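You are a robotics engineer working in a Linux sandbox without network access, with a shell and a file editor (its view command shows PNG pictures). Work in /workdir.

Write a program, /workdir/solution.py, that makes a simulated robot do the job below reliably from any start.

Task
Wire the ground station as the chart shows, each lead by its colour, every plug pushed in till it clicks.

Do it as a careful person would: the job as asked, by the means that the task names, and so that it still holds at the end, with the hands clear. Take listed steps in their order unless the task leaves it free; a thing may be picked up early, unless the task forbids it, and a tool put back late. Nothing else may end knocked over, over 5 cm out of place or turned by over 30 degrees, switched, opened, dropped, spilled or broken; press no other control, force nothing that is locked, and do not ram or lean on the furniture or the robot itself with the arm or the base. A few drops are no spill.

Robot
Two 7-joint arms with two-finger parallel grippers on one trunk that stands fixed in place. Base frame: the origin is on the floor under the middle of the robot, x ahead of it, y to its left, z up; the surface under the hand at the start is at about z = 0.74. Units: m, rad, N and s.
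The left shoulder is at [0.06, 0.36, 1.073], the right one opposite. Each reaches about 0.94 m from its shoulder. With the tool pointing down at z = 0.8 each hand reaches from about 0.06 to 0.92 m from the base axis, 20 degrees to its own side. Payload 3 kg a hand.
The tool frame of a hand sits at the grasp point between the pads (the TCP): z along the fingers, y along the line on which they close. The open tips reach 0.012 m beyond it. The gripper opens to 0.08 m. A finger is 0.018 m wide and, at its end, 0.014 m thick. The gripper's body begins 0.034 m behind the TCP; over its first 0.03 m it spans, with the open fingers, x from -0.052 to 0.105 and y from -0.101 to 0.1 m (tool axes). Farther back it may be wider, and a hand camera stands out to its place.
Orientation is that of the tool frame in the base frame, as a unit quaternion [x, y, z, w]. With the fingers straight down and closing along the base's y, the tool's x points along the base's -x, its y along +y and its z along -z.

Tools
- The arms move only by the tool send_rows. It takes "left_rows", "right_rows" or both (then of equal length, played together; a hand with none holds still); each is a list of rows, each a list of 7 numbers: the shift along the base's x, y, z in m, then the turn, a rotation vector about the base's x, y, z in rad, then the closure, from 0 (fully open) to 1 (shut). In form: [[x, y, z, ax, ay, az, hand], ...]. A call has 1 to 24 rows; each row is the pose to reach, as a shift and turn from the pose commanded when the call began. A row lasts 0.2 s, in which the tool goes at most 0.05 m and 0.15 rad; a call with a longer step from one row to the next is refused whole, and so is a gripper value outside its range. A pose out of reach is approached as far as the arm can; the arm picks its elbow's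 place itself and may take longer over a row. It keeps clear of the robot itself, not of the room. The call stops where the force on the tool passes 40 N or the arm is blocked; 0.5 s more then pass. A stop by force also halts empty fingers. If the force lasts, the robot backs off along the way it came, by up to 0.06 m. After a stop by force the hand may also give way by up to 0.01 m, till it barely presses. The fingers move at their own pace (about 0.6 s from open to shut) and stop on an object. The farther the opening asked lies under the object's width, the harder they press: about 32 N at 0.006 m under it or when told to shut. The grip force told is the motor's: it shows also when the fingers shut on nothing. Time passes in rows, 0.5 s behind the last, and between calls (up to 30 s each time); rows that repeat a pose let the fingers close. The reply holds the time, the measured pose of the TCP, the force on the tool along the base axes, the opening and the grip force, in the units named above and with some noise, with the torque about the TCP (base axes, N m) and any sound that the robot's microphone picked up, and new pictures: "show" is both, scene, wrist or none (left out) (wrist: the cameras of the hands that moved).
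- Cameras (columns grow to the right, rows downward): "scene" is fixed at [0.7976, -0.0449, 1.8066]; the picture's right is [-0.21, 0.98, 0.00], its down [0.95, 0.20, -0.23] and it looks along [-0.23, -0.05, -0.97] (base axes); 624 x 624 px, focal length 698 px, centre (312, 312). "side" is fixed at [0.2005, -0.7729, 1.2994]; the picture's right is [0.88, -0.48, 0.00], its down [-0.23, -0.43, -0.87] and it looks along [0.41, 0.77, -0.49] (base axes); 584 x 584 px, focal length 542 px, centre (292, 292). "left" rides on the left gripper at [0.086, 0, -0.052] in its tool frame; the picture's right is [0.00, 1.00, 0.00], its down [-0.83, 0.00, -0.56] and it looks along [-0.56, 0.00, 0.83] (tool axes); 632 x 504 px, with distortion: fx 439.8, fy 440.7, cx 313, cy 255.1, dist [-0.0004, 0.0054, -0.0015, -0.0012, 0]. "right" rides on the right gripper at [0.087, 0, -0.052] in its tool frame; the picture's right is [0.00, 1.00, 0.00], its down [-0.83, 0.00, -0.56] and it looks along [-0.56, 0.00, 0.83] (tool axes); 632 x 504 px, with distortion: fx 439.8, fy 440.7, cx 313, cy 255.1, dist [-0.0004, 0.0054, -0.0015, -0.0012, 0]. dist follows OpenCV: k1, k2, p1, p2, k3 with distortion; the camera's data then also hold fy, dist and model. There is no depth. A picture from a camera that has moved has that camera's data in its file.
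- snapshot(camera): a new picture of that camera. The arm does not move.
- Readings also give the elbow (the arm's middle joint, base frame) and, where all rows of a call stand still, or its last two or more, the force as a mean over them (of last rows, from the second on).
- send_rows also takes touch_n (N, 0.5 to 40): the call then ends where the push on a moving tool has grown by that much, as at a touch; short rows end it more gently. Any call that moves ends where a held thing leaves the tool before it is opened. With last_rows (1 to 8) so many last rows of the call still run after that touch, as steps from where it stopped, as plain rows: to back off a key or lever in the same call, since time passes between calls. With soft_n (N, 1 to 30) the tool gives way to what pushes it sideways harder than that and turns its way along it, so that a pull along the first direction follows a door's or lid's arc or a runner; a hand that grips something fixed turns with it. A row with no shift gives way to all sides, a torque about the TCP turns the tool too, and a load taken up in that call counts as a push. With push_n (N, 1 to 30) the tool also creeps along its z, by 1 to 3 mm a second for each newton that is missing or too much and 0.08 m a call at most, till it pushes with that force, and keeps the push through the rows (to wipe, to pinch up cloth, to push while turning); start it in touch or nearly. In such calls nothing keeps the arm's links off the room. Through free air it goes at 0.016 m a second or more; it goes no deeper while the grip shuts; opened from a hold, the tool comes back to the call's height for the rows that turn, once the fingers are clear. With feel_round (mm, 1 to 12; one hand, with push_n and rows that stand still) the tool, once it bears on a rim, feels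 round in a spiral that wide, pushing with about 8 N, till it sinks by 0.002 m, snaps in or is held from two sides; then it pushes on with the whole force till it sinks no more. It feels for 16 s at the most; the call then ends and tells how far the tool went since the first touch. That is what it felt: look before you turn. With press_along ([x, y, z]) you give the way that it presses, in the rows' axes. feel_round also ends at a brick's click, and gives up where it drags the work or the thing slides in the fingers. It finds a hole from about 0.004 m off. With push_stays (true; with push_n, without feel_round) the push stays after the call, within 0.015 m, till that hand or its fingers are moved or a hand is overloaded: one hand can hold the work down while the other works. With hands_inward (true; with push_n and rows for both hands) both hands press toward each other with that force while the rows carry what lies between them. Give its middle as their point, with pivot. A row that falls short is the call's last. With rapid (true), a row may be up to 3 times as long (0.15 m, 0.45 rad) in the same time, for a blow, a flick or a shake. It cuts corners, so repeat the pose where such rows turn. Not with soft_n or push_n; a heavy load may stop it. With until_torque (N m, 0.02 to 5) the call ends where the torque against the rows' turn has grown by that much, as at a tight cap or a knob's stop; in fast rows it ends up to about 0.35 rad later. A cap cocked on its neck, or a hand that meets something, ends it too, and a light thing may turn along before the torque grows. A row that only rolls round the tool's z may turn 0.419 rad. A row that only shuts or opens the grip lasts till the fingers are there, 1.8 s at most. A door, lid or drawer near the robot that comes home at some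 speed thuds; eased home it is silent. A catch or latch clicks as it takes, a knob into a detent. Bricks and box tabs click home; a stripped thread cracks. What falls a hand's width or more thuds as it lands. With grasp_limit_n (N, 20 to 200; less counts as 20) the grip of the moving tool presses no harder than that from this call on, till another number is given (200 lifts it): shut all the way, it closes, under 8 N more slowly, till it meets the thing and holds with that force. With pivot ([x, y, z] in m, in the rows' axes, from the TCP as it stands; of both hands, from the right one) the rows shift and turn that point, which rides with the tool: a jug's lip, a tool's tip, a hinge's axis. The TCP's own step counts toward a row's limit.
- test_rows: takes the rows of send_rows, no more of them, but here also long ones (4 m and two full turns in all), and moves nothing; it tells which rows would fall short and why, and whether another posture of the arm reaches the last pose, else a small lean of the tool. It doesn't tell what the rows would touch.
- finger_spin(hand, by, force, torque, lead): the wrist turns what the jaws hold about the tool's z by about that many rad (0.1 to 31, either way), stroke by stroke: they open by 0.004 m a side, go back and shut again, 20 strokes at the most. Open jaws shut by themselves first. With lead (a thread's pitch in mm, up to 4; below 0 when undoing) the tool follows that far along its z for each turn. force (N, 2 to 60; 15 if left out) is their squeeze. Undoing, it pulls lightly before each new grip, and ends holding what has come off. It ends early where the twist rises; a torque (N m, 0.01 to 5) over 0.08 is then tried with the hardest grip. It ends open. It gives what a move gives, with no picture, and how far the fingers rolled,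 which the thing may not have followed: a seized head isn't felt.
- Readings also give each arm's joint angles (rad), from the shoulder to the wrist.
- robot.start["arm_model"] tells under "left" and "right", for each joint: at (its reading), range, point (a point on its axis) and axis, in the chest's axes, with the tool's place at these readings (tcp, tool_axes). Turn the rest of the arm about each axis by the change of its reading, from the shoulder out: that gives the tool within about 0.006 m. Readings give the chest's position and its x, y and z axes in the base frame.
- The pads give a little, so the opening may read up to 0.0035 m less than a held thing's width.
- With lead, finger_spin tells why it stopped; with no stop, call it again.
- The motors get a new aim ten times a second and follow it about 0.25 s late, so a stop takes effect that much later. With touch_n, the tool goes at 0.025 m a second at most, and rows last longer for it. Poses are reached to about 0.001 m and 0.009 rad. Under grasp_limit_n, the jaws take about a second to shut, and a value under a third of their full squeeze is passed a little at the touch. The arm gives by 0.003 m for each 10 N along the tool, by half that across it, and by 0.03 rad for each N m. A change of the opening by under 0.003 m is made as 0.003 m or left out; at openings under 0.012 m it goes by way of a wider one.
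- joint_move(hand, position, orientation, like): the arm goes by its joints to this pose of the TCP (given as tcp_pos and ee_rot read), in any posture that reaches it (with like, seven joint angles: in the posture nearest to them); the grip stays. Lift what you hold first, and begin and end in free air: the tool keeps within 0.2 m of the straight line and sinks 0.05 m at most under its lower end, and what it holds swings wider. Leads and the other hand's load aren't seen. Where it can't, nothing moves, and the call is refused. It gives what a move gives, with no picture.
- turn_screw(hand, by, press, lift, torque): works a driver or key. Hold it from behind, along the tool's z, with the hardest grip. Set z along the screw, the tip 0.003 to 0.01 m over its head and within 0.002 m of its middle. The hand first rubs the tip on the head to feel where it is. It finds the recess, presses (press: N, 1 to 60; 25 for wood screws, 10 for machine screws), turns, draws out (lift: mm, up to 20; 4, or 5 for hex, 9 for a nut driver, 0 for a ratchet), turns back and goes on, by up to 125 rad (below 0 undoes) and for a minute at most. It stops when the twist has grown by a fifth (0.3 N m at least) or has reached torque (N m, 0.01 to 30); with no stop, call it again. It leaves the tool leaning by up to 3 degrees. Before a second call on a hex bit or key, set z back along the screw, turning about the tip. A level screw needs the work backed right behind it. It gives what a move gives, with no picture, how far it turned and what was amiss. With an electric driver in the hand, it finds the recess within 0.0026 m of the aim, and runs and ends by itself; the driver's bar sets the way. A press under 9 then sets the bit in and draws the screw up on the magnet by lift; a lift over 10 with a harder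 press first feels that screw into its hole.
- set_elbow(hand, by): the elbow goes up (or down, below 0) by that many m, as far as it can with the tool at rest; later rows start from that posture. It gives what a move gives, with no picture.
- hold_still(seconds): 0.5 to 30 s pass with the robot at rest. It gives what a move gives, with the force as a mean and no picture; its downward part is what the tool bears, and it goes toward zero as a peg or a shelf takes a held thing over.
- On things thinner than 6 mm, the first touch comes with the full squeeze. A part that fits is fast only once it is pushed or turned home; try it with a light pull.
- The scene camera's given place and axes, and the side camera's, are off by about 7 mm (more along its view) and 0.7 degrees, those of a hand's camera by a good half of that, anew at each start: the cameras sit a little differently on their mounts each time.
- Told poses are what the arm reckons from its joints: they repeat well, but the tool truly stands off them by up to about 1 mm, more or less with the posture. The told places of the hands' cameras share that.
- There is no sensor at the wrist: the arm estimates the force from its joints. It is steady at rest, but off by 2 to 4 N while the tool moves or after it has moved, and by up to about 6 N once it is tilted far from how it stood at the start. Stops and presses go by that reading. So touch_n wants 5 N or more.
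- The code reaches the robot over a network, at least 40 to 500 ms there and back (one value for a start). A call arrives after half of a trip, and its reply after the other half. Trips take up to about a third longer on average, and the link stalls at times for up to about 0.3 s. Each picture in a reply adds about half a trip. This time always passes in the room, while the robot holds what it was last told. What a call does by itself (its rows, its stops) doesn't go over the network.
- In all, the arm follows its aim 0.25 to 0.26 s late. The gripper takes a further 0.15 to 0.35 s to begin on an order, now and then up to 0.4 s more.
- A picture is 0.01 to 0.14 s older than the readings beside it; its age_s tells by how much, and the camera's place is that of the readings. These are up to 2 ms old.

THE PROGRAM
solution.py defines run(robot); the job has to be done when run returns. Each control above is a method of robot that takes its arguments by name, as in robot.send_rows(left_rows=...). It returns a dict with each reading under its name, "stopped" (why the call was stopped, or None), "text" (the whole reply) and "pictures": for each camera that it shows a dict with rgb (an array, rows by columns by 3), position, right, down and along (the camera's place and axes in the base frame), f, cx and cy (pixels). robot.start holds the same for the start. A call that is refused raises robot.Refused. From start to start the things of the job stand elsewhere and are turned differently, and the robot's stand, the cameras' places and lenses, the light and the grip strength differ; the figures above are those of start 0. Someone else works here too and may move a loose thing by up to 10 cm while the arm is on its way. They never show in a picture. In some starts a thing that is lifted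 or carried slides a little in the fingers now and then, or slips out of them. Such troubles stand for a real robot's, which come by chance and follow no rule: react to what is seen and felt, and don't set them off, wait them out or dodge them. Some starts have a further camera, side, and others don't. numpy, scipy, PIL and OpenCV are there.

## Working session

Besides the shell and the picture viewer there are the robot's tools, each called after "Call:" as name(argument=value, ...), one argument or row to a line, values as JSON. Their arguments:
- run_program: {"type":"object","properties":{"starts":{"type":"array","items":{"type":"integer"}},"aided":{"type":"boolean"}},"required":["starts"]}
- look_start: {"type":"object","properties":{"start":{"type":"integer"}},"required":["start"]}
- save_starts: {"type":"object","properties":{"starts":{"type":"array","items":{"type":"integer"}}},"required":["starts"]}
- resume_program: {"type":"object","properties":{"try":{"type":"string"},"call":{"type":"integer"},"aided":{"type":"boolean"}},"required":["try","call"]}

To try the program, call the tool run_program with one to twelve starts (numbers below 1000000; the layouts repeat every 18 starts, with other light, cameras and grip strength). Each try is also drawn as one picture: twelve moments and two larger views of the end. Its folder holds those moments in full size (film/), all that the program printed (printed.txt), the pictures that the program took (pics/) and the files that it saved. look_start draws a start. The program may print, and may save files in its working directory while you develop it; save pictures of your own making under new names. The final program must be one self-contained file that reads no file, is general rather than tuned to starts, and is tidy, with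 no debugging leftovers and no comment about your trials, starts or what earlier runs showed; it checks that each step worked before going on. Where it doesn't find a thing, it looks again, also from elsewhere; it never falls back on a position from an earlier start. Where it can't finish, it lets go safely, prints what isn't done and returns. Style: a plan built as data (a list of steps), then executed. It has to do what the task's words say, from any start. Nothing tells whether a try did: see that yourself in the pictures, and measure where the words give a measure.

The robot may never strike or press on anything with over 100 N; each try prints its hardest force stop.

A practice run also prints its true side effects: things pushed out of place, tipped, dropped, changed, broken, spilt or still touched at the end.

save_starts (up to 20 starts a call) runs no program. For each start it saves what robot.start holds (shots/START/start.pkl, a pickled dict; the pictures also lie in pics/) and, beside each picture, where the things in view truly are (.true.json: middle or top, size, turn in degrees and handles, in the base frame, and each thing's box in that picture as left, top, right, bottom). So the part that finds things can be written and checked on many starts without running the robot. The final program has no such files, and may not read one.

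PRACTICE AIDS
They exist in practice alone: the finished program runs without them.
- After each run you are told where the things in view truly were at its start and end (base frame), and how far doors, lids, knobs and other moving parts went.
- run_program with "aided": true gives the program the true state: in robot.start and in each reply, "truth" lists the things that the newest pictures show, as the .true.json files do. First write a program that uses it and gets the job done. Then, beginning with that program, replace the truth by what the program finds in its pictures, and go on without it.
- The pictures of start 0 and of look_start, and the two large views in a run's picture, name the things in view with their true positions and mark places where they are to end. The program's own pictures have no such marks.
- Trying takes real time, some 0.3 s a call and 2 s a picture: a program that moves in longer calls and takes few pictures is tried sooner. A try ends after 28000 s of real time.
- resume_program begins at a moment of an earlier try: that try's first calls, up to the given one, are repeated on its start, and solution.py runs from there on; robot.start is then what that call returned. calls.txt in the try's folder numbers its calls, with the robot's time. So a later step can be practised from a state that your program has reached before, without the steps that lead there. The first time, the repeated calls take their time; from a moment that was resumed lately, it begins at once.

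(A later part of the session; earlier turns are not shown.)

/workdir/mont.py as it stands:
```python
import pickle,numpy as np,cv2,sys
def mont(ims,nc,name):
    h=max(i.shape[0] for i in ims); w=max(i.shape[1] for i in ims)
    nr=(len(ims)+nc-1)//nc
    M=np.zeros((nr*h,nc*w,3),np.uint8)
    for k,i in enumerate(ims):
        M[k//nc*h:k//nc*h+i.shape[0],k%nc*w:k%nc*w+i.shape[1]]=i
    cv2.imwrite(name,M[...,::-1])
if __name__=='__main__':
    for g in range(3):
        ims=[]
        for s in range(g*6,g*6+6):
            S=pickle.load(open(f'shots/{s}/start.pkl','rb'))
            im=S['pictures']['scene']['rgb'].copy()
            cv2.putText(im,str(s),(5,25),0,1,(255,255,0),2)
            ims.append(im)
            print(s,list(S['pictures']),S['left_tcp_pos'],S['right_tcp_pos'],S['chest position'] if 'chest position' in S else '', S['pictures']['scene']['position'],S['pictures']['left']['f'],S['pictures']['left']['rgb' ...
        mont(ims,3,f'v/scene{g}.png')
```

View /workdir/v/scene0.png

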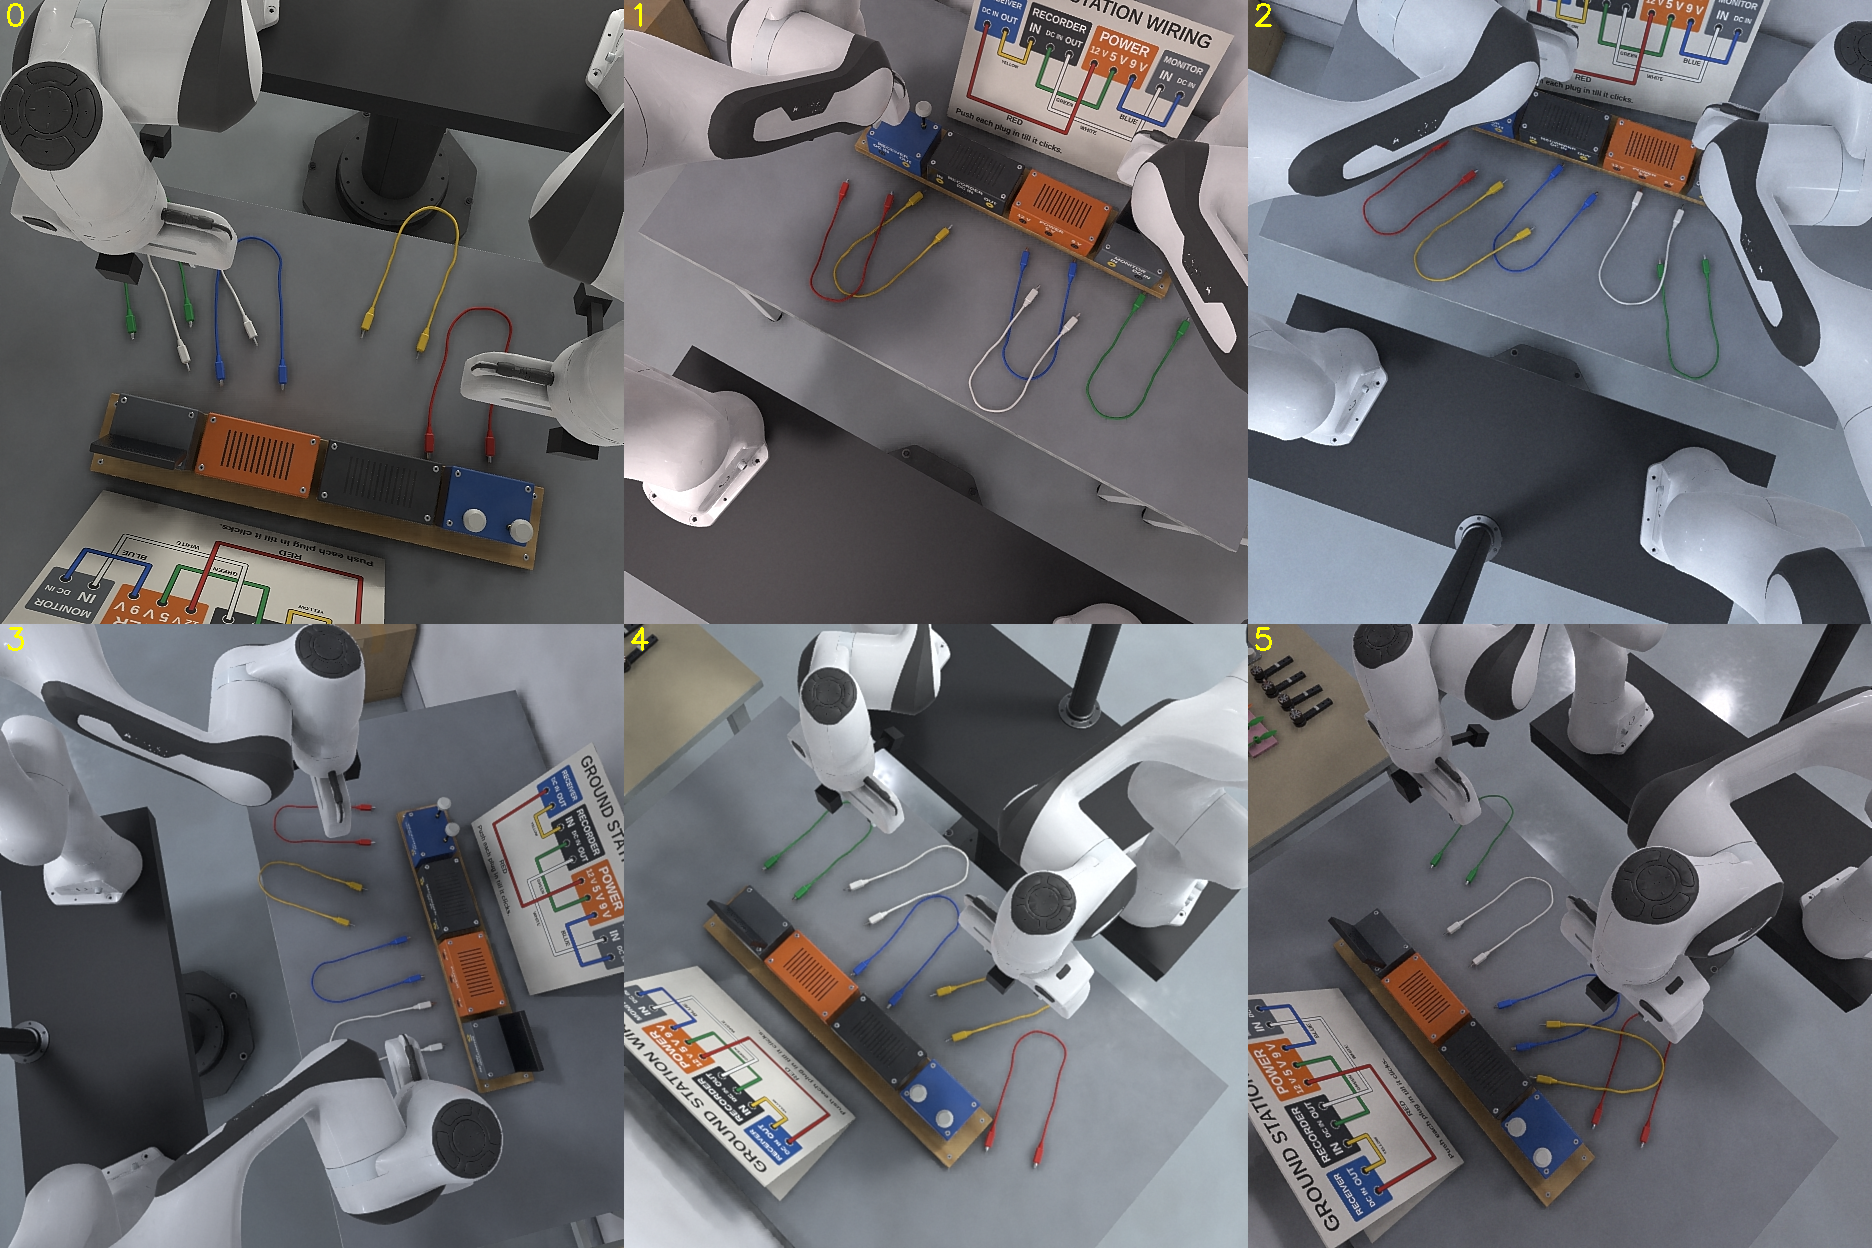

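View /workdir/v/scene1.png

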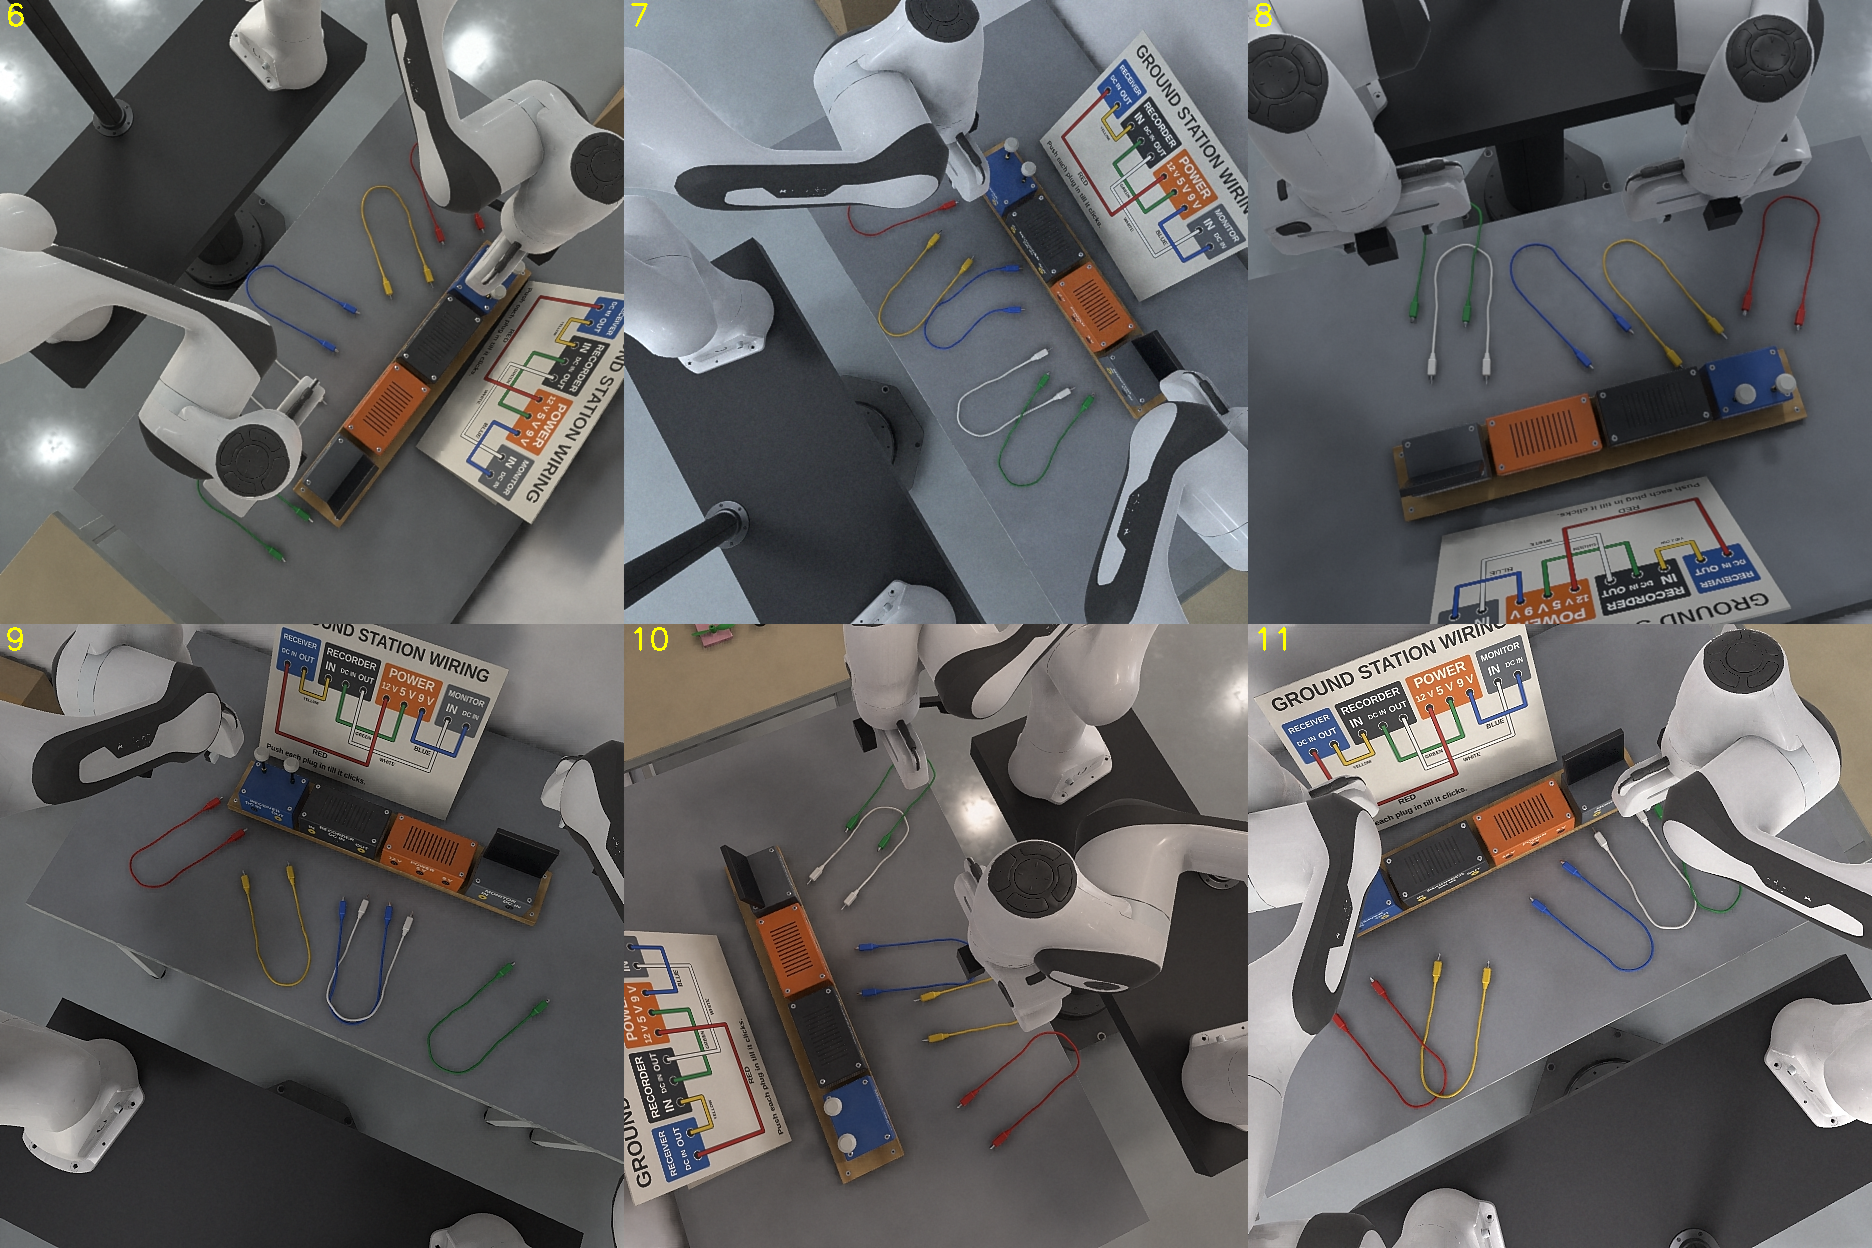

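View /workdir/v/scene2.png

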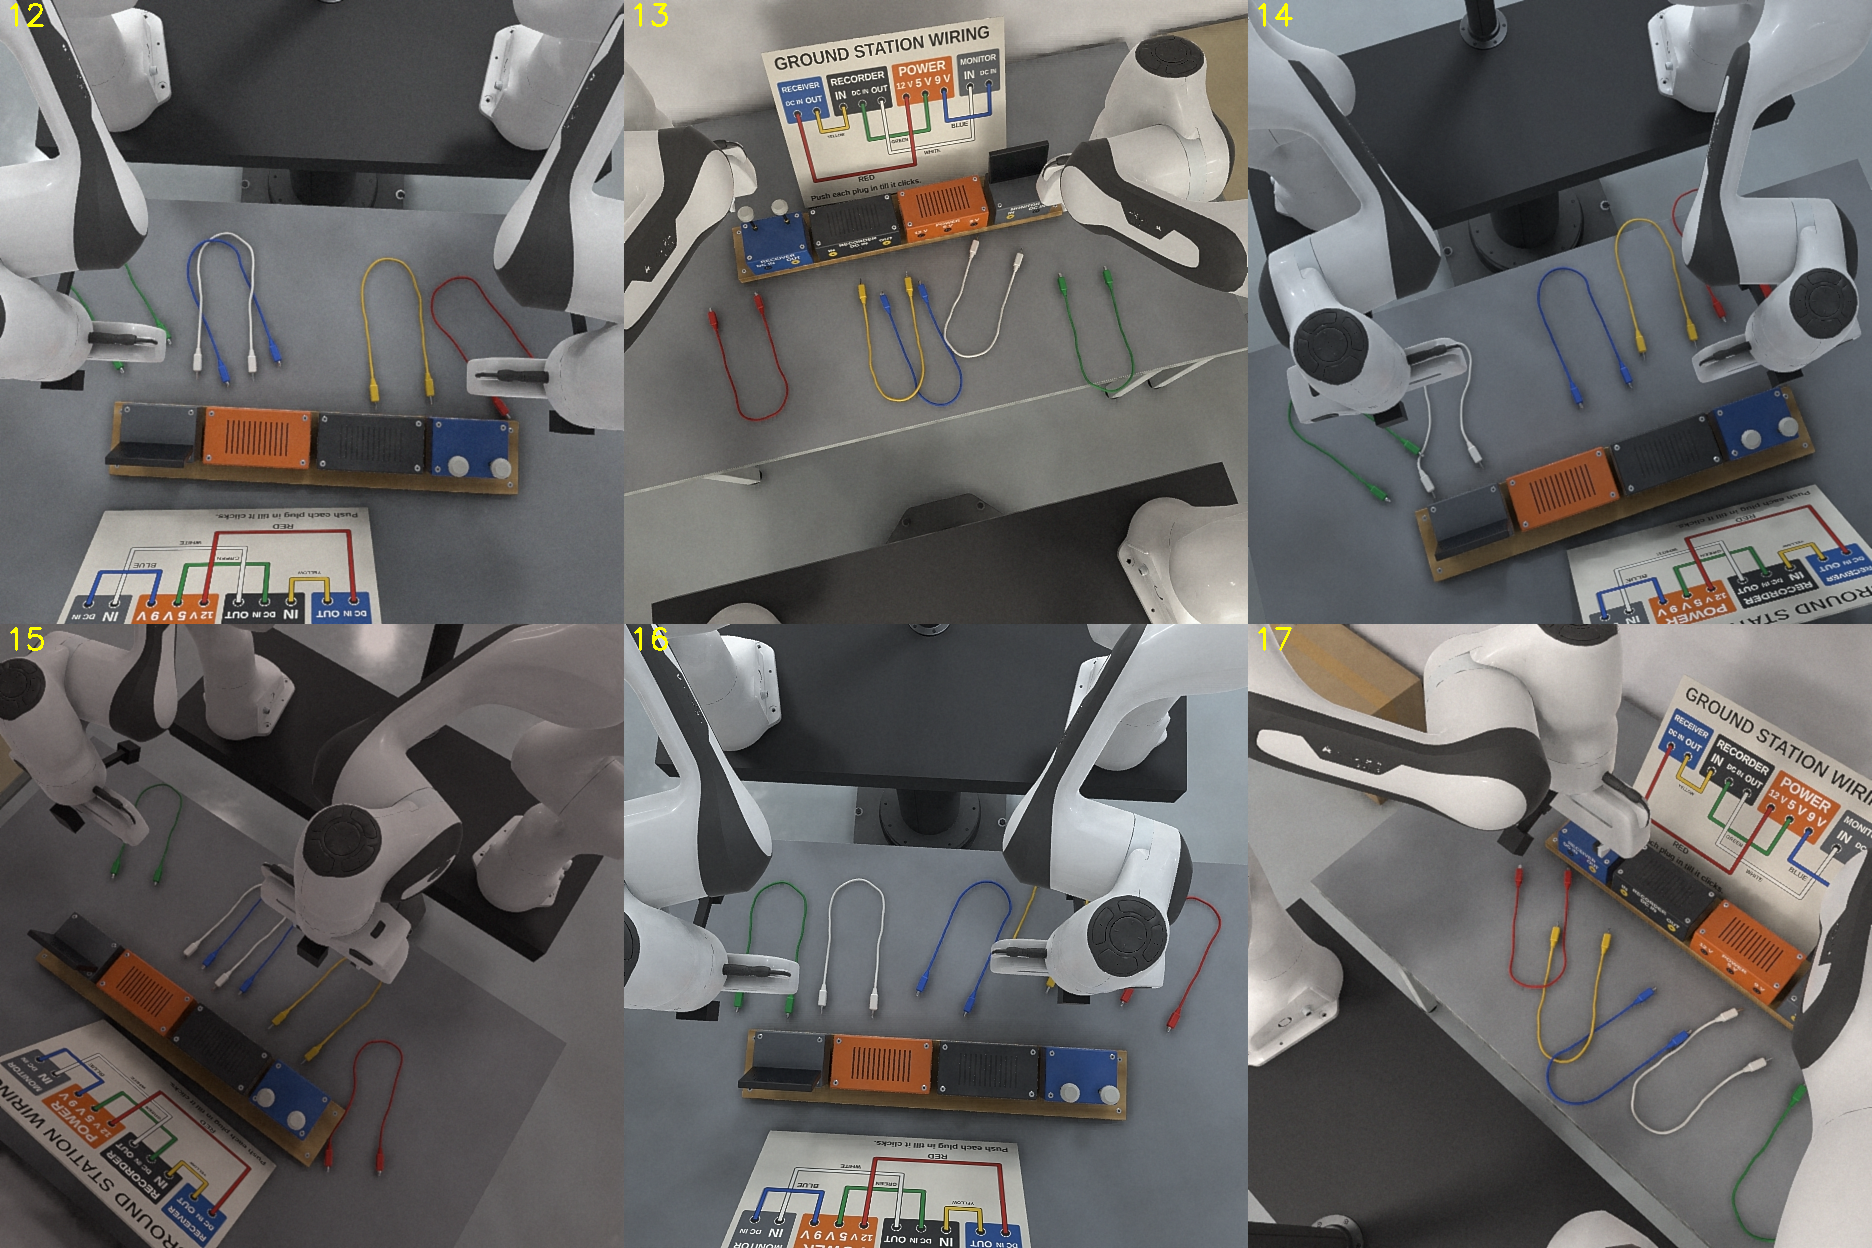

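```bash
cd /workdir; cat > m2.py <<'E'
import pickle,numpy as np,cv2,json
from mont import mont
ims=[]
for s in [1,4,10,15,16,17]:
    S=pickle.load(open(f'shots/{s}/start.pkl','rb'))
    im=S['pictures']['left' if s%2 else 'right']['rgb'].copy()
    cv2.putText(im,str(s),(5,25),0,1,(255,255,0),2)
    ims.append(im)
mont(ims,3,'v/w.png')
for s in range(18):
    S=pickle.load(open(f'shots/{s}/start.pkl','rb'))
    T={}
    for c in ['scene','left','right','side']:
        for t in json.load(open(f'shots/{s}/pics/000_{c}.true.json'))['things']:
            T[(t['name'],tuple(t['centre']))]=t
    print(s,sorted(set(k[0] for k in T if 'plug' not in k[0] and 'lead' not in k[0])),' '.join(f"{t['name'][0]}({t['centre'][0]:.2f},{t['centre'][1]:.2f},{t['centre'][2]*1000-700:.0f},{t['yaw']+90:.0f})" for t in T.values() if 'plug' in t['name']))
    p=S['pictures']['left'];q=S['pictures']['right']
    print('   ',p['f'],p['fy'],p['cx'],p['cy'],p['dist'],q['f'],q['cx'], np.round(p['position']-S['left_tcp_pos'],4))
E
python3 m2.py
```

```text
0 [] y(0.57,0.07,46,-9) y(0.55,-0.01,46,-9) g(0.59,-0.28,46,24) g(0.63,-0.37,46,24) w(0.60,-0.18,46,37) w(0.66,-0.28,46,32) r(0.70,0.20,46,9) r(0.71,0.11,46,9) b(0.66,-0.12,46,14) b(0.67,-0.22,46,21)
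    439.8 440.7 313.0 255.1 [-0.0004  0.0054 -0.0015 -0.0012  0.    ] 439.8 313.0 [-0.0867 -0.0003  0.0521]
1 ['wiring chart'] y(0.60,0.28,46,-20) y(0.56,0.20,46,-16) g(0.61,-0.18,46,-6) g(0.61,-0.27,46,-6) w(0.53,-0.00,47,-9) w(0.52,-0.09,46,-14) r(0.55,0.41,46,12) r(0.57,0.32,47,12) b(0.59,0.04,46,14) b(0.61,-0.05,46,14)
    439.8 440.7 313.0 255.1 [-0.0004  0.0054 -0.0015 -0.0012  0.    ] 439.8 313.0 [-0.0864  0.0002  0.052 ]
2 ['wiring chart'] y(0.49,0.19,46,-35) y(0.42,0.11,47,-39) g(0.43,-0.17,46,25) g(0.47,-0.25,46,25) w(0.56,-0.08,46,-5) w(0.55,-0.17,46,-5) r(0.54,0.33,46,-33) r(0.49,0.25,46,-33) b(0.56,0.09,46,-24) b(0.53,0.01,46,-23)
    439.8 440.7 313.0 255.1 [-0.0004  0.0054 -0.0015 -0.0012  0.    ] 439.8 313.0 [-0.0862  0.0003  0.052 ]
3 [] y(0.60,0.18,46,-33) y(0.55,0.10,46,-33) g(0.63,-0.27,46,38) g(0.69,-0.34,46,38) w(0.68,-0.12,46,-1) w(0.68,-0.20,46,-1) r(0.67,0.37,46,-15) r(0.65,0.28,46,-15) b(0.67,0.04,46,4) b(0.67,-0.06,46,4)
    439.8 440.7 313.0 255.1 [-0.0004  0.0054 -0.0015 -0.0012  0.    ] 439.8 313.0 [-0.0865 -0.0002  0.0521]
4 [] y(0.52,0.29,46,-28) y(0.48,0.21,46,-28) g(0.53,-0.13,46,-1) g(0.52,-0.22,46,-1) w(0.47,0.01,46,-16) w(0.44,-0.06,46,-24) r(0.58,0.54,46,25) r(0.62,0.45,46,25) b(0.55,0.15,46,4) b(0.56,0.06,46,-3)
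    439.8 440.7 313.0 255.1 [-0.0004  0.0054 -0.0015 -0.0012  0.    ] 439.8 313.0 [-0.0867  0.      0.0521]
5 [] y(0.72,0.17,46,-53) y(0.64,0.11,47,-43) g(0.55,-0.25,46,20) g(0.58,-0.34,46,20) w(0.66,-0.09,46,-3) w(0.65,-0.18,46,-3) r(0.65,0.37,46,27) r(0.69,0.29,46,26) b(0.70,0.10,46,-33) b(0.68,0.02,46,-26)
    439.8 440.7 313.0 255.1 [-0.0004  0.0054 -0.0015 -0.0012  0.    ] 439.8 313.0 [-0.0859 -0.0001  0.0524]
6 ['wiring chart'] y(0.59,0.15,46,-34) y(0.54,0.07,46,-34) g(0.69,-0.39,46,3) g(0.69,-0.48,46,3) w(0.56,-0.19,46,-2) w(0.56,-0.28,46,-2) r(0.61,0.31,46,-34) r(0.56,0.23,46,-34) b(0.51,-0.01,46,9) b(0.52,-0.10,46,9)
    439.8 440.7 313.0 255.1 [-0.0004  0.0054 -0.0015 -0.0012  0.    ] 439.8 313.0 [-0.0866  0.0004  0.052 ]
7 [] y(0.50,0.28,46,20) y(0.53,0.19,46,20) g(0.52,-0.10,47,22) g(0.58,-0.19,46,20) w(0.55,-0.05,46,-4) w(0.55,-0.14,46,-4) r(0.58,0.41,46,-11) r(0.56,0.33,46,-11) b(0.60,0.13,46,-31) b(0.56,0.06,46,-31)
    439.8 440.7 313.0 255.1 [-0.0004  0.0054 -0.0015 -0.0012  0.    ] 439.8 313.0 [-0.0861  0.      0.052 ]
8 [] y(0.63,0.19,46,23) y(0.66,0.11,46,23) g(0.50,-0.21,46,-19) g(0.47,-0.29,46,-19) w(0.60,-0.19,46,-14) w(0.58,-0.28,46,-14) r(0.65,0.33,46,-30) r(0.60,0.26,46,-30) b(0.58,0.04,46,28) b(0.63,-0.04,46,28)
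    439.8 440.7 313.0 255.1 [-0.0004  0.0054 -0.0015 -0.0012  0.    ] 439.8 313.0 [-0.0872  0.      0.0512]
9 ['wiring chart'] y(0.51,0.28,46,36) y(0.56,0.21,46,36) g(0.54,-0.24,46,-28) g(0.49,-0.32,46,-28) w(0.55,0.05,46,1) w(0.55,-0.04,46,1) r(0.64,0.42,46,-30) r(0.59,0.34,46,-30) b(0.53,0.08,46,18) b(0.55,-0.00,46,14)
    439.8 440.7 313.0 255.1 [-0.0004  0.0054 -0.0015 -0.0012  0.    ] 439.8 313.0 [-0.0863 -0.0003  0.052 ]
10 [] y(0.51,0.07,46,-12) y(0.49,-0.01,46,-8) g(0.44,-0.34,47,33) g(0.48,-0.41,46,34) w(0.55,-0.25,46,28) w(0.59,-0.33,46,28) r(0.47,0.28,46,15) r(0.50,0.20,46,15) b(0.59,-0.06,46,-18) b(0.56,-0.14,46,-19)
    439.8 440.7 313.0 255.1 [-0.0004  0.0054 -0.0015 -0.0012  0.    ] 439.8 313.0 [-0.0867  0.0003  0.0521]
11 ['wiring chart'] y(0.47,0.18,46,-34) y(0.42,0.10,46,-34) g(0.55,-0.32,46,-1) g(0.54,-0.41,46,-8) w(0.56,-0.19,46,6) w(0.56,-0.28,46,5) r(0.47,0.38,46,14) r(0.49,0.29,46,13) b(0.49,-0.04,46,25) b(0.53,-0.12,46,25)
    439.8 440.7 313.0 255.1 [-0.0004  0.0054 -0.0015 -0.0012  0.    ] 439.8 313.0 [-0.0867  0.0002  0.0521]
12 ['wiring chart'] y(0.55,0.19,46,9) y(0.56,0.10,46,9) g(0.47,-0.25,46,35) g(0.52,-0.32,46,35) w(0.52,-0.10,46,6) w(0.52,-0.19,47,1) r(0.51,0.38,46,38) r(0.57,0.31,46,38) b(0.50,-0.06,46,23) b(0.54,-0.14,46,22)
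    439.8 440.7 313.0 255.1 [-0.0004  0.0054 -0.0015 -0.0012  0.    ] 439.8 313.0 [-0.0861  0.0001  0.0519]
13 [] y(0.62,0.06,46,-3) y(0.61,-0.03,46,-3) g(0.54,-0.32,46,-4) g(0.54,-0.41,46,-4) w(0.66,-0.17,46,-31) w(0.61,-0.25,46,-32) r(0.63,0.34,46,8) r(0.64,0.26,46,8) b(0.58,0.02,46,8) b(0.59,-0.06,46,6)
    439.8 440.7 313.0 255.1 [-0.0004  0.0054 -0.0015 -0.0012  0.    ] 439.8 313.0 [-0.0864  0.0001  0.0518]
14 ['wiring chart'] y(0.51,0.17,46,-5) y(0.50,0.07,46,-5) g(0.54,-0.34,46,36) g(0.59,-0.41,46,36) w(0.58,-0.25,46,13) w(0.60,-0.33,46,13) r(0.47,0.31,46,5) r(0.48,0.22,46,5) b(0.54,0.03,46,4) b(0.54,-0.06,46,4)
    439.8 440.7 313.0 255.1 [-0.0004  0.0054 -0.0015 -0.0012  0.    ] 439.8 313.0 [-0.0863 -0.0001  0.0522]
15 [] y(0.59,0.23,46,-11) y(0.58,0.14,46,-11) g(0.48,-0.24,46,24) g(0.52,-0.32,46,24) w(0.58,0.00,46,-7) w(0.57,-0.09,46,-7) r(0.68,0.43,46,31) r(0.72,0.35,46,31) b(0.56,0.05,46,-2) b(0.56,-0.04,46,-3)
    439.8 440.7 313.0 255.1 [-0.0004  0.0054 -0.0015 -0.0012  0.    ] 439.8 313.0 [-0.0859  0.0002  0.0523]
16 [] y(0.53,0.26,46,-22) y(0.49,0.17,46,-22) g(0.59,-0.20,46,-3) g(0.59,-0.29,46,-3) w(0.58,-0.05,46,-1) w(0.58,-0.14,46,-1) r(0.58,0.47,46,-26) r(0.54,0.39,46,-26) b(0.58,0.11,46,-20) b(0.55,0.03,46,-20)
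    439.8 440.7 313.0 255.1 [-0.0004  0.0054 -0.0015 -0.0012  0.    ] 439.8 313.0 [-0.0866  0.0002  0.0521]
17 [] y(0.41,0.10,46,31) y(0.46,0.02,46,28) g(0.46,-0.37,46,3) g(0.46,-0.46,46,3) w(0.49,-0.22,46,-25) w(0.46,-0.30,46,-25) r(0.46,0.22,46,39) r(0.51,0.15,46,39) b(0.43,-0.09,46,-12) b(0.41,-0.18,46,-14)
    439.8 440.7 313.0 255.1 [-0.0004  0.0054 -0.0015 -0.0012  0.    ] 439.8 313.0 [-0.0866 -0.0003  0.052 ]
```

View /workdir/v/w.png

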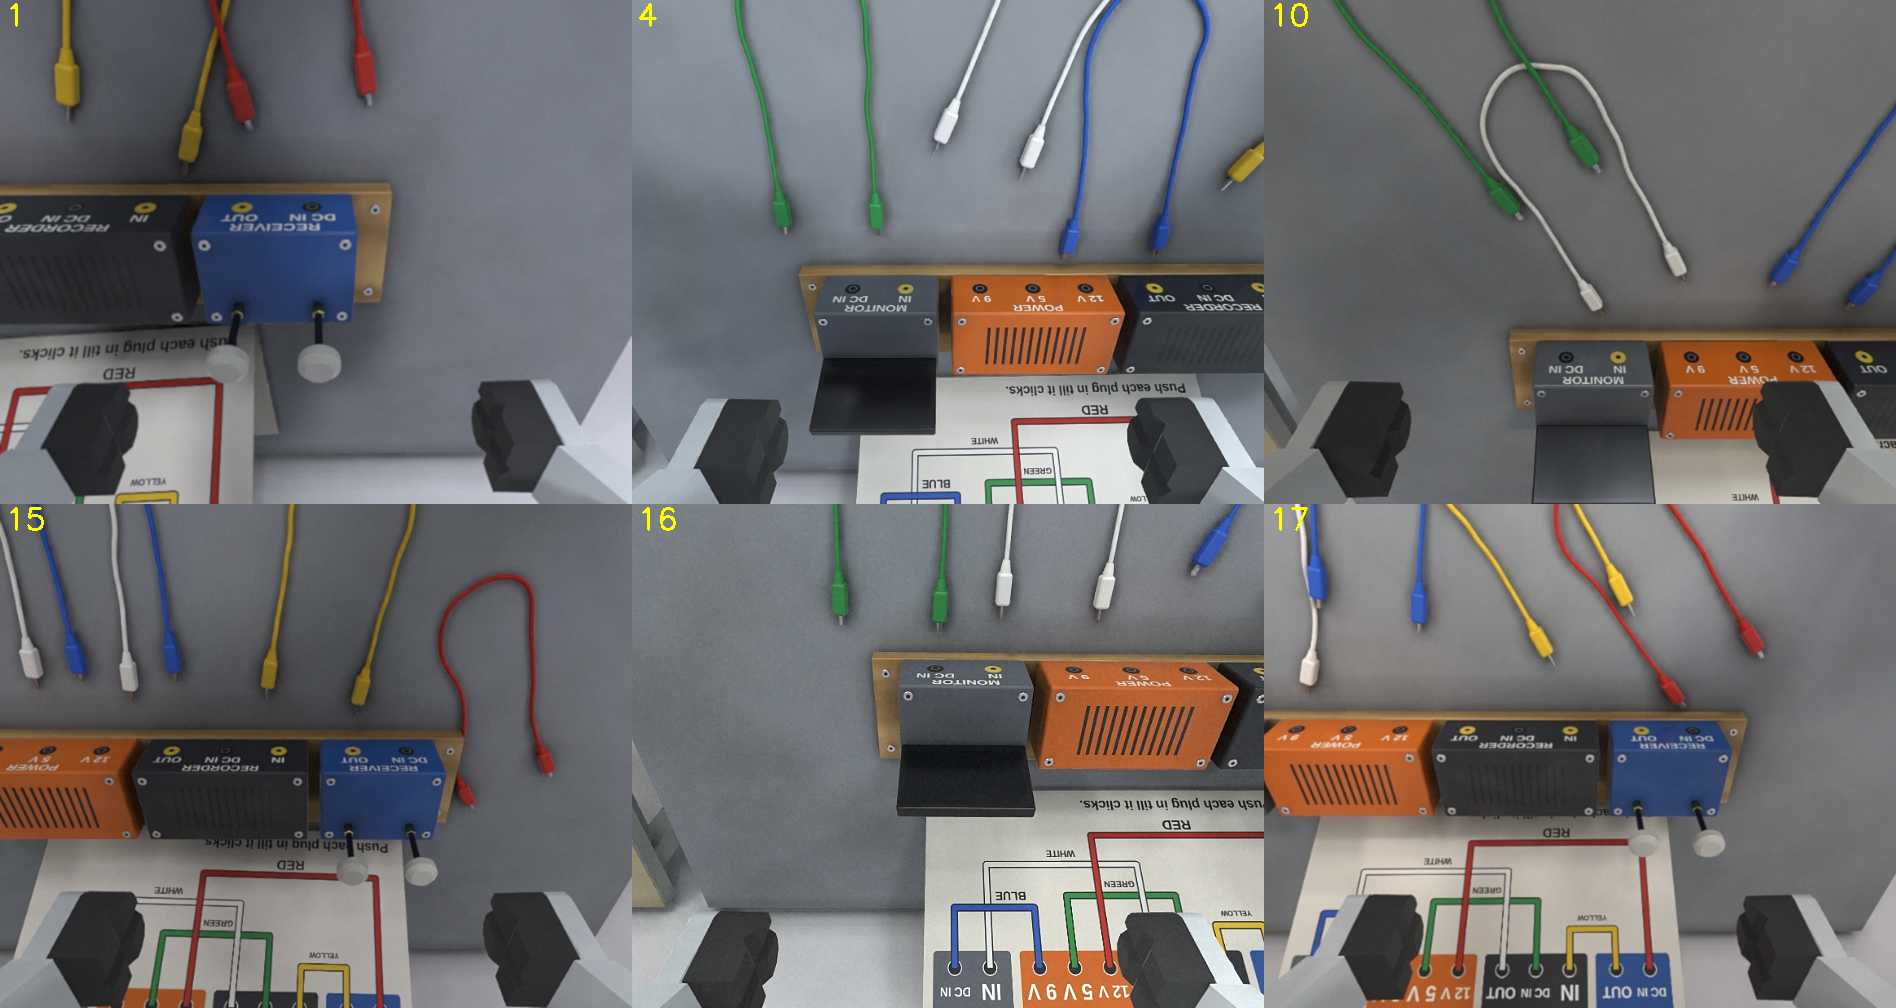

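```bash
cd /workdir; cat > solution.py <<'E'
import numpy as np, pickle, time, os
from scipy.spatial.transform import Rotation as Rot
LOG=[]
DOWN=Rot.from_quat([0,1,0,0])
def ori(yaw=0,pitch=0,roll=0):
    return Rot.from_euler('z',yaw,degrees=True)*Rot.from_euler('x',roll,degrees=True)*Rot.from_euler('y',-pitch,degrees=True)*DOWN
class R:
    def __init__(s,robot):
        s.r=robot; s.last=robot.start; s.grip={'left':0,'right':0}
    def rec(s,tag,rep):
        s.last=rep
        LOG.append((tag,{k:v for k,v in rep.items()}))
        print(tag,rep['time_s'],rep['stopped'],time.time())
        return rep
    def pose(s,h):
        return np.array(s.last[h+'_tcp_pos']),Rot.from_quat(s.last[h+'_ee_rot'])
    def go(s,tag,show=None,**T):
        n=1;D={}
        for h,(p,r,g) in T.items():
            p0,r0=s.pose(h); d=np.array(p)-p0; w=(r*r0.inv()).as_rotvec(); D[h]=(d,w,g)
            n=max(n,int(np.ceil(max(np.linalg.norm(d)/0.04,np.linalg.norm(w)/0.13))))
        kw={h+'_rows':[[*(d*min(1,(i+1)/n)),*(w*min(1,(i+1)/n)),g] for i in range(n+2)] for h,(d,w,g) in D.items()}
        kw={k:[[float(x) for x in r] for r in v] for k,v in kw.items()}
        if show: kw['show']=show
        rep=s.rec(tag,s.r.send_rows(**kw))
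        for h,(p,r,g) in T.items():
            p0,r0=s.pose(h); print('  ',h,np.round((p0-p)*1000,1),np.round(np.degrees((r*r0.inv()).as_rotvec()),2),rep[h+'_force'],rep[h+'_joint angles'])
        return rep
def run(robot):
    print(os.getcwd(), dir(robot))
    r=R(robot)
    LOG.append(('start',dict(robot.start)))
    rep=r.go('a','wrist',left=([.62,.2,.95],ori(),0),right=([.62,-.2,.95],ori(),0))
    print(rep['text']); print(list(rep))
    r.go('b','wrist',left=([.64,.14,.84],ori(),0),right=([.64,-.2,.84],ori(),0))
    r.go('c','wrist',left=([.70,.14,.80],ori(pitch=10),0.5),right=([.70,-.2,.80],ori(pitch=10),0.5))
    r.go('d','both',left=([.72,.14,.785],ori(pitch=10),0.85),right=([.72,-.2,.785],ori(pitch=10),0.85))
    r.go('e','wrist',left=([.68,.14,.88],ori(pitch=30),1),right=([.68,-.2,.88],ori(pitch=30),1))
    r.go('f','both',left=([.55,.17,.93],ori(),0),right=([.55,-.13,.88],ori(yaw=85,pitch=60),0))
    r.go('g','both',left=([.55,.17,.93],ori(pitch=15),0.85),right=([.55,-.10,.88],ori(yaw=85,pitch=60),0))
    pickle.dump(LOG,open('log.pkl','wb'))
E
```

```text
(no output)
```

Call:
run_program(
  starts=[0],
  aided=true,
)

```text
start 0: the program ran to its end; ended at 18 s after 7 calls; force stops 0; side effects: none; picture: runs/002_start0/film.png
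truly, at the start (base frame, m): yellow lead middle [0.43, 0.052, 0.742]; yellow plug middle [0.567, 0.075, 0.746], turned -99.0 degrees; yellow plug middle [0.552, -0.013, 0.746], turned -99.0 degrees; green lead middle [0.496, -0.379, 0.744]; green plug middle [0.595, -0.285, 0.746], turned -66.0 degrees; green plug middle [0.632, -0.368, 0.746], turned -66.0 degrees; white lead middle [0.525, -0.306, 0.743]; white plug middle [0.603, -0.185, 0.746], turned -53.0 degrees; white plug middle [0.661, -0.275, 0.746], turned -58.0 degrees; red lead middle [0.576, 0.157, 0.743]; red plug middle [0.697, 0.201, 0.746], turned -81.0 degrees; red plug middle [0.711, 0.112, 0.746], turned -81.0 degrees; blue lead middle [0.541, -0.202, 0.744]; blue plug middle [0.658, -0.123, 0.746], turned -76.0 degrees; blue plug middle [0.672, -0.217, 0.746], turned -69.0 degrees
truly, at the end (base frame, m): yellow lead middle [0.43, 0.052, 0.742]; yellow plug middle [0.567, 0.075, 0.746], turned -99.0 degrees; yellow plug middle [0.552, -0.013, 0.746], turned -99.0 degrees; green lead middle [0.496, -0.379, 0.744]; green plug middle [0.595, -0.285, 0.746], turned -66.0 degrees; green plug middle [0.632, -0.368, 0.746], turned -66.0 degrees; white lead middle [0.525, -0.306, 0.743]; white plug middle [0.603, -0.185, 0.746], turned -53.0 degrees; white plug middle [0.661, -0.275, 0.746], turned -58.0 degrees; red lead middle [0.576, 0.157, 0.743]; red plug middle [0.697, 0.201, 0.746], turned -81.0 degrees; red plug middle [0.711, 0.112, 0.746], turned -81.0 degrees; blue lead middle [0.541, -0.202, 0.744]; blue plug middle [0.658, -0.123, 0.746], turned -76.0 degrees; blue plug middle [0.672, -0.217, 0.746], turned -69.0 degrees; wiring chart middle [0.978, -0.132, 0.873], turned -91.0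 degrees
 -1.6, -1.1]
right_mean force: [-0.62, -1.49, -1.22]
right_moment: [0.09, -0.02, -0.04]
right_width: 0.08
right_finger_force: 0.2
right_joint angles: [0.168, 0.251, 0.115, 2.073, -0.038, 0.82, 0.307]
right_elbow: [0.2139, -0.3242, 1.359]
left joints allow a turn about the tool's z of: [4.538, -1.745]
right joints allow a turn about the tool's z of: [1.745, -4.538]
chest position: [-0.0001, -0.0, 1.0732]
chest axes: [[1.0, 0.0001, 0.0], [-0.0001, 1.0, 0.0], [0.0, 0.0, 1.0]]
['stopped', 'text', 'time_s', 'left_tcp_pos', 'left_ee_rot', 'left_force', 'left_mean force', 'left_moment', 'left_width', 'left_finger_force', 'left_joint angles', 'left_elbow', 'right_tcp_pos', 'right_ee_rot', 'right_force', 'right_mean force', 'right_moment', 'right_width', 'right_finger_force', 'right_joint angles', 'right_elbow', "left joints allow a turn about the tool's z of", "right joints allow a turn about the tool's z of", 'chest position', 'chest axes', 'truth', 'pictures']
b 4.5 None 1798169569.7546086
   left [ 0.1 -0.1 -0.2] [0. 0. 0.] [0.0, 0.4, -0.2] [0.279, 0.543, 0.087, 1.948, -0.073, 0.654, 0.412]
   right [-0.2  0.2  0.4] [0.   0.   0.11] [-0.1, -1.8, -1.7] [0.178, 0.497, 0.093, 2.025, -0.075, 0.623, 0.321]
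c 6.5 None 1798169571.4162805
   left [ 0.5  0.5 -0.1] [-0.11 -0.13 -0.01] [-0.2, -0.5, 0.7] [0.319, 0.714, 0.014, 1.817, -0.15, 0.45, 0.459]
   right [-1.   0.  -0.7] [ 0.23 -0.24  0.02] [-1.1, -0.9, -1.5] [0.22, 0.675, 0.024, 1.897, -0.148, 0.407, 0.37]
d 8.2 None 1798169573.807098
   left [-0.3  0.1  0.1] [ 0.   -0.02  0.  ] [-0.4, -0.3, 1.2] [0.311, 0.791, 0.016, 1.721, -0.147, 0.469, 0.445]
   right [ 0.2 -0.4  0.1] [-0.2   0.1  -0.36] [-1.4, -0.5, -1.0] [0.204, 0.75, 0.033, 1.803, -0.141, 0.419, 0.346]
e 10.6 None 1798169576.579295
   left [ 0.2 -0.6  0.2] [ 0.3  -0.09  0.2 ] [-0.4, 0.0, 1.1] [0.658, 0.511, -0.351, 2.119, -0.356, 0.051, 0.742]
   right [ 0.5 -0.2  0.7] [0.11 0.13 0.03] [-0.9, -0.1, -2.2] [0.55, 0.473, -0.332, 2.194, -0.316, -0.01, 0.607]
f 14.7 None 1798169580.4525895
   left [-0.4  0.2  0. ] [0.   0.34 0.11] [0.6, 0.3, 0.5] [0.408, 0.134, -0.038, 2.3, 0.005, 0.703, 0.365]
   right [0.3 0.3 0. ] [ 0.   -0.06  0.3 ] [-1.1, -0.2, -2.4] [-0.731, 1.141, 0.962, 1.801, -2.758, -0.567, 1.175]
g 17.3 None 1798169583.3687966
   left [ 0.  -0.3 -0.1] [ 0.06 -0.3  -0.45] [0.2, 0.0, 0.9] [0.447, 0.08, -0.077, 2.459, -0.243, 0.372, 0.593]
   right [-0.5 -0.3 -0.3] [-0.03 -0.07 -0.18] [-1.8, -0.3, -2.4] [-0.646, 1.114, 0.909, 1.798, -2.628, -0.55, 1.091]
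```

```bash
cd /workdir; ls runs/002_start0 runs/002_start0/pics; cat runs/002_start0/calls.txt | cut -c1-200; head -20 runs/002_start0/printed.txt; cat > m3.py <<'E'
import pickle,numpy as np,cv2,json
from mont import mont
L=dict(pickle.load(open('runs/002_start0/log.pkl','rb')))
ims=[L[t]['pictures'][c]['rgb'][::-1,::-1] for t,c in [('b','left'),('c','left'),('d','left'),('d','right'),('e','right'),('g','right')]]
mont(ims,3,'v/w.png')
E
python3 m3.py
```

```text
runs/002_start0:
calls.txt
film
film.png
log.pkl
pics
printed.txt
solution.py

runs/002_start0/pics:
000_left.json
000_left.png
000_right.json
000_right.png
000_scene.json
000_scene.png
000_side.json
000_side.png
001_left.json
001_left.png
001_right.json
001_right.png
002_left.json
002_left.png
002_right.json
002_right.png
003_left.json
003_left.png
003_right.json
003_right.png
005_left.json
005_left.png
005_right.json
005_right.png
005_scene.json
005_scene.png
006_left.json
006_left.png
006_right.json
006_right.png
007_left.json
007_left.png
007_right.json
007_right.png
007_scene.json
007_scene.png
008_left.json
008_left.png
008_right.json
008_right.png
008_scene.json
008_scene.png
1 2.1 s send_rows
2 4.5 s send_rows
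3 6.5 s send_rows
4 8.2 s send_rows
5 10.6 s send_rows
6 14.7 s send_rows
7 17.3 s send_rows
/workdir/runs/002_start0 ['Refused', '__class__', '__delattr__', '__dict__', '__dir__', '__doc__', '__eq__', '__firstlineno__', '__format__', '__ge__', '__getattr__', '__getattribute__', '__getstate__', '__gt__', '__hash__', '__init__', '__init_subclass__', '__le__', '__lt__', '__module__', '__ne__', '__new__', '__reduce__', '__reduce_ex__', '__repr__', '__setattr__', '__sizeof__', '__static_attributes__', '__str__', '__subclasshook__', '__weakref__', '_answer', '_n', 'start']
a 2.1 None 1798169567.75089
   left [-0.5 -0.4  0.1] [0. 0. 0.] [0.8, -0.2, 0.2] [0.199, 0.248, 0.084, 2.077, -0.028, 0.819, 0.298]
   right [ 0.2  0.2 -0.1] [0. 0. 0.] [-0.7, -1.6, -1.1] [0.168, 0.251, 0.115, 2.073, -0.038, 0.82, 0.307]
time_s: 2.1
left_tcp_pos: [0.6195, 0.1996, 0.9501]
left_ee_rot: [0.0, 1.0, 0.0, 0.0]
left_force: [0.8, -0.2, 0.2]
left_mean force: [0.7, -0.15, -0.4]
left_moment: [0.14, 0.03, -0.11]
left_width: 0.08
left_finger_force: 0.0
left_joint angles: [0.199, 0.248, 0.084, 2.077, -0.028, 0.819, 0.298]
left_elbow: [0.2129, 0.322, 1.359]
right_tcp_pos: [0.6202, -0.1998, 0.9499]
right_ee_rot: [0.0, 1.0, 0.0, 0.0]
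right_force: [-0.7, -1.6, -1.1]
right_mean force: [-0.62, -1.49, -1.22]
right_moment: [0.09, -0.02, -0.04]
right_width: 0.08
```

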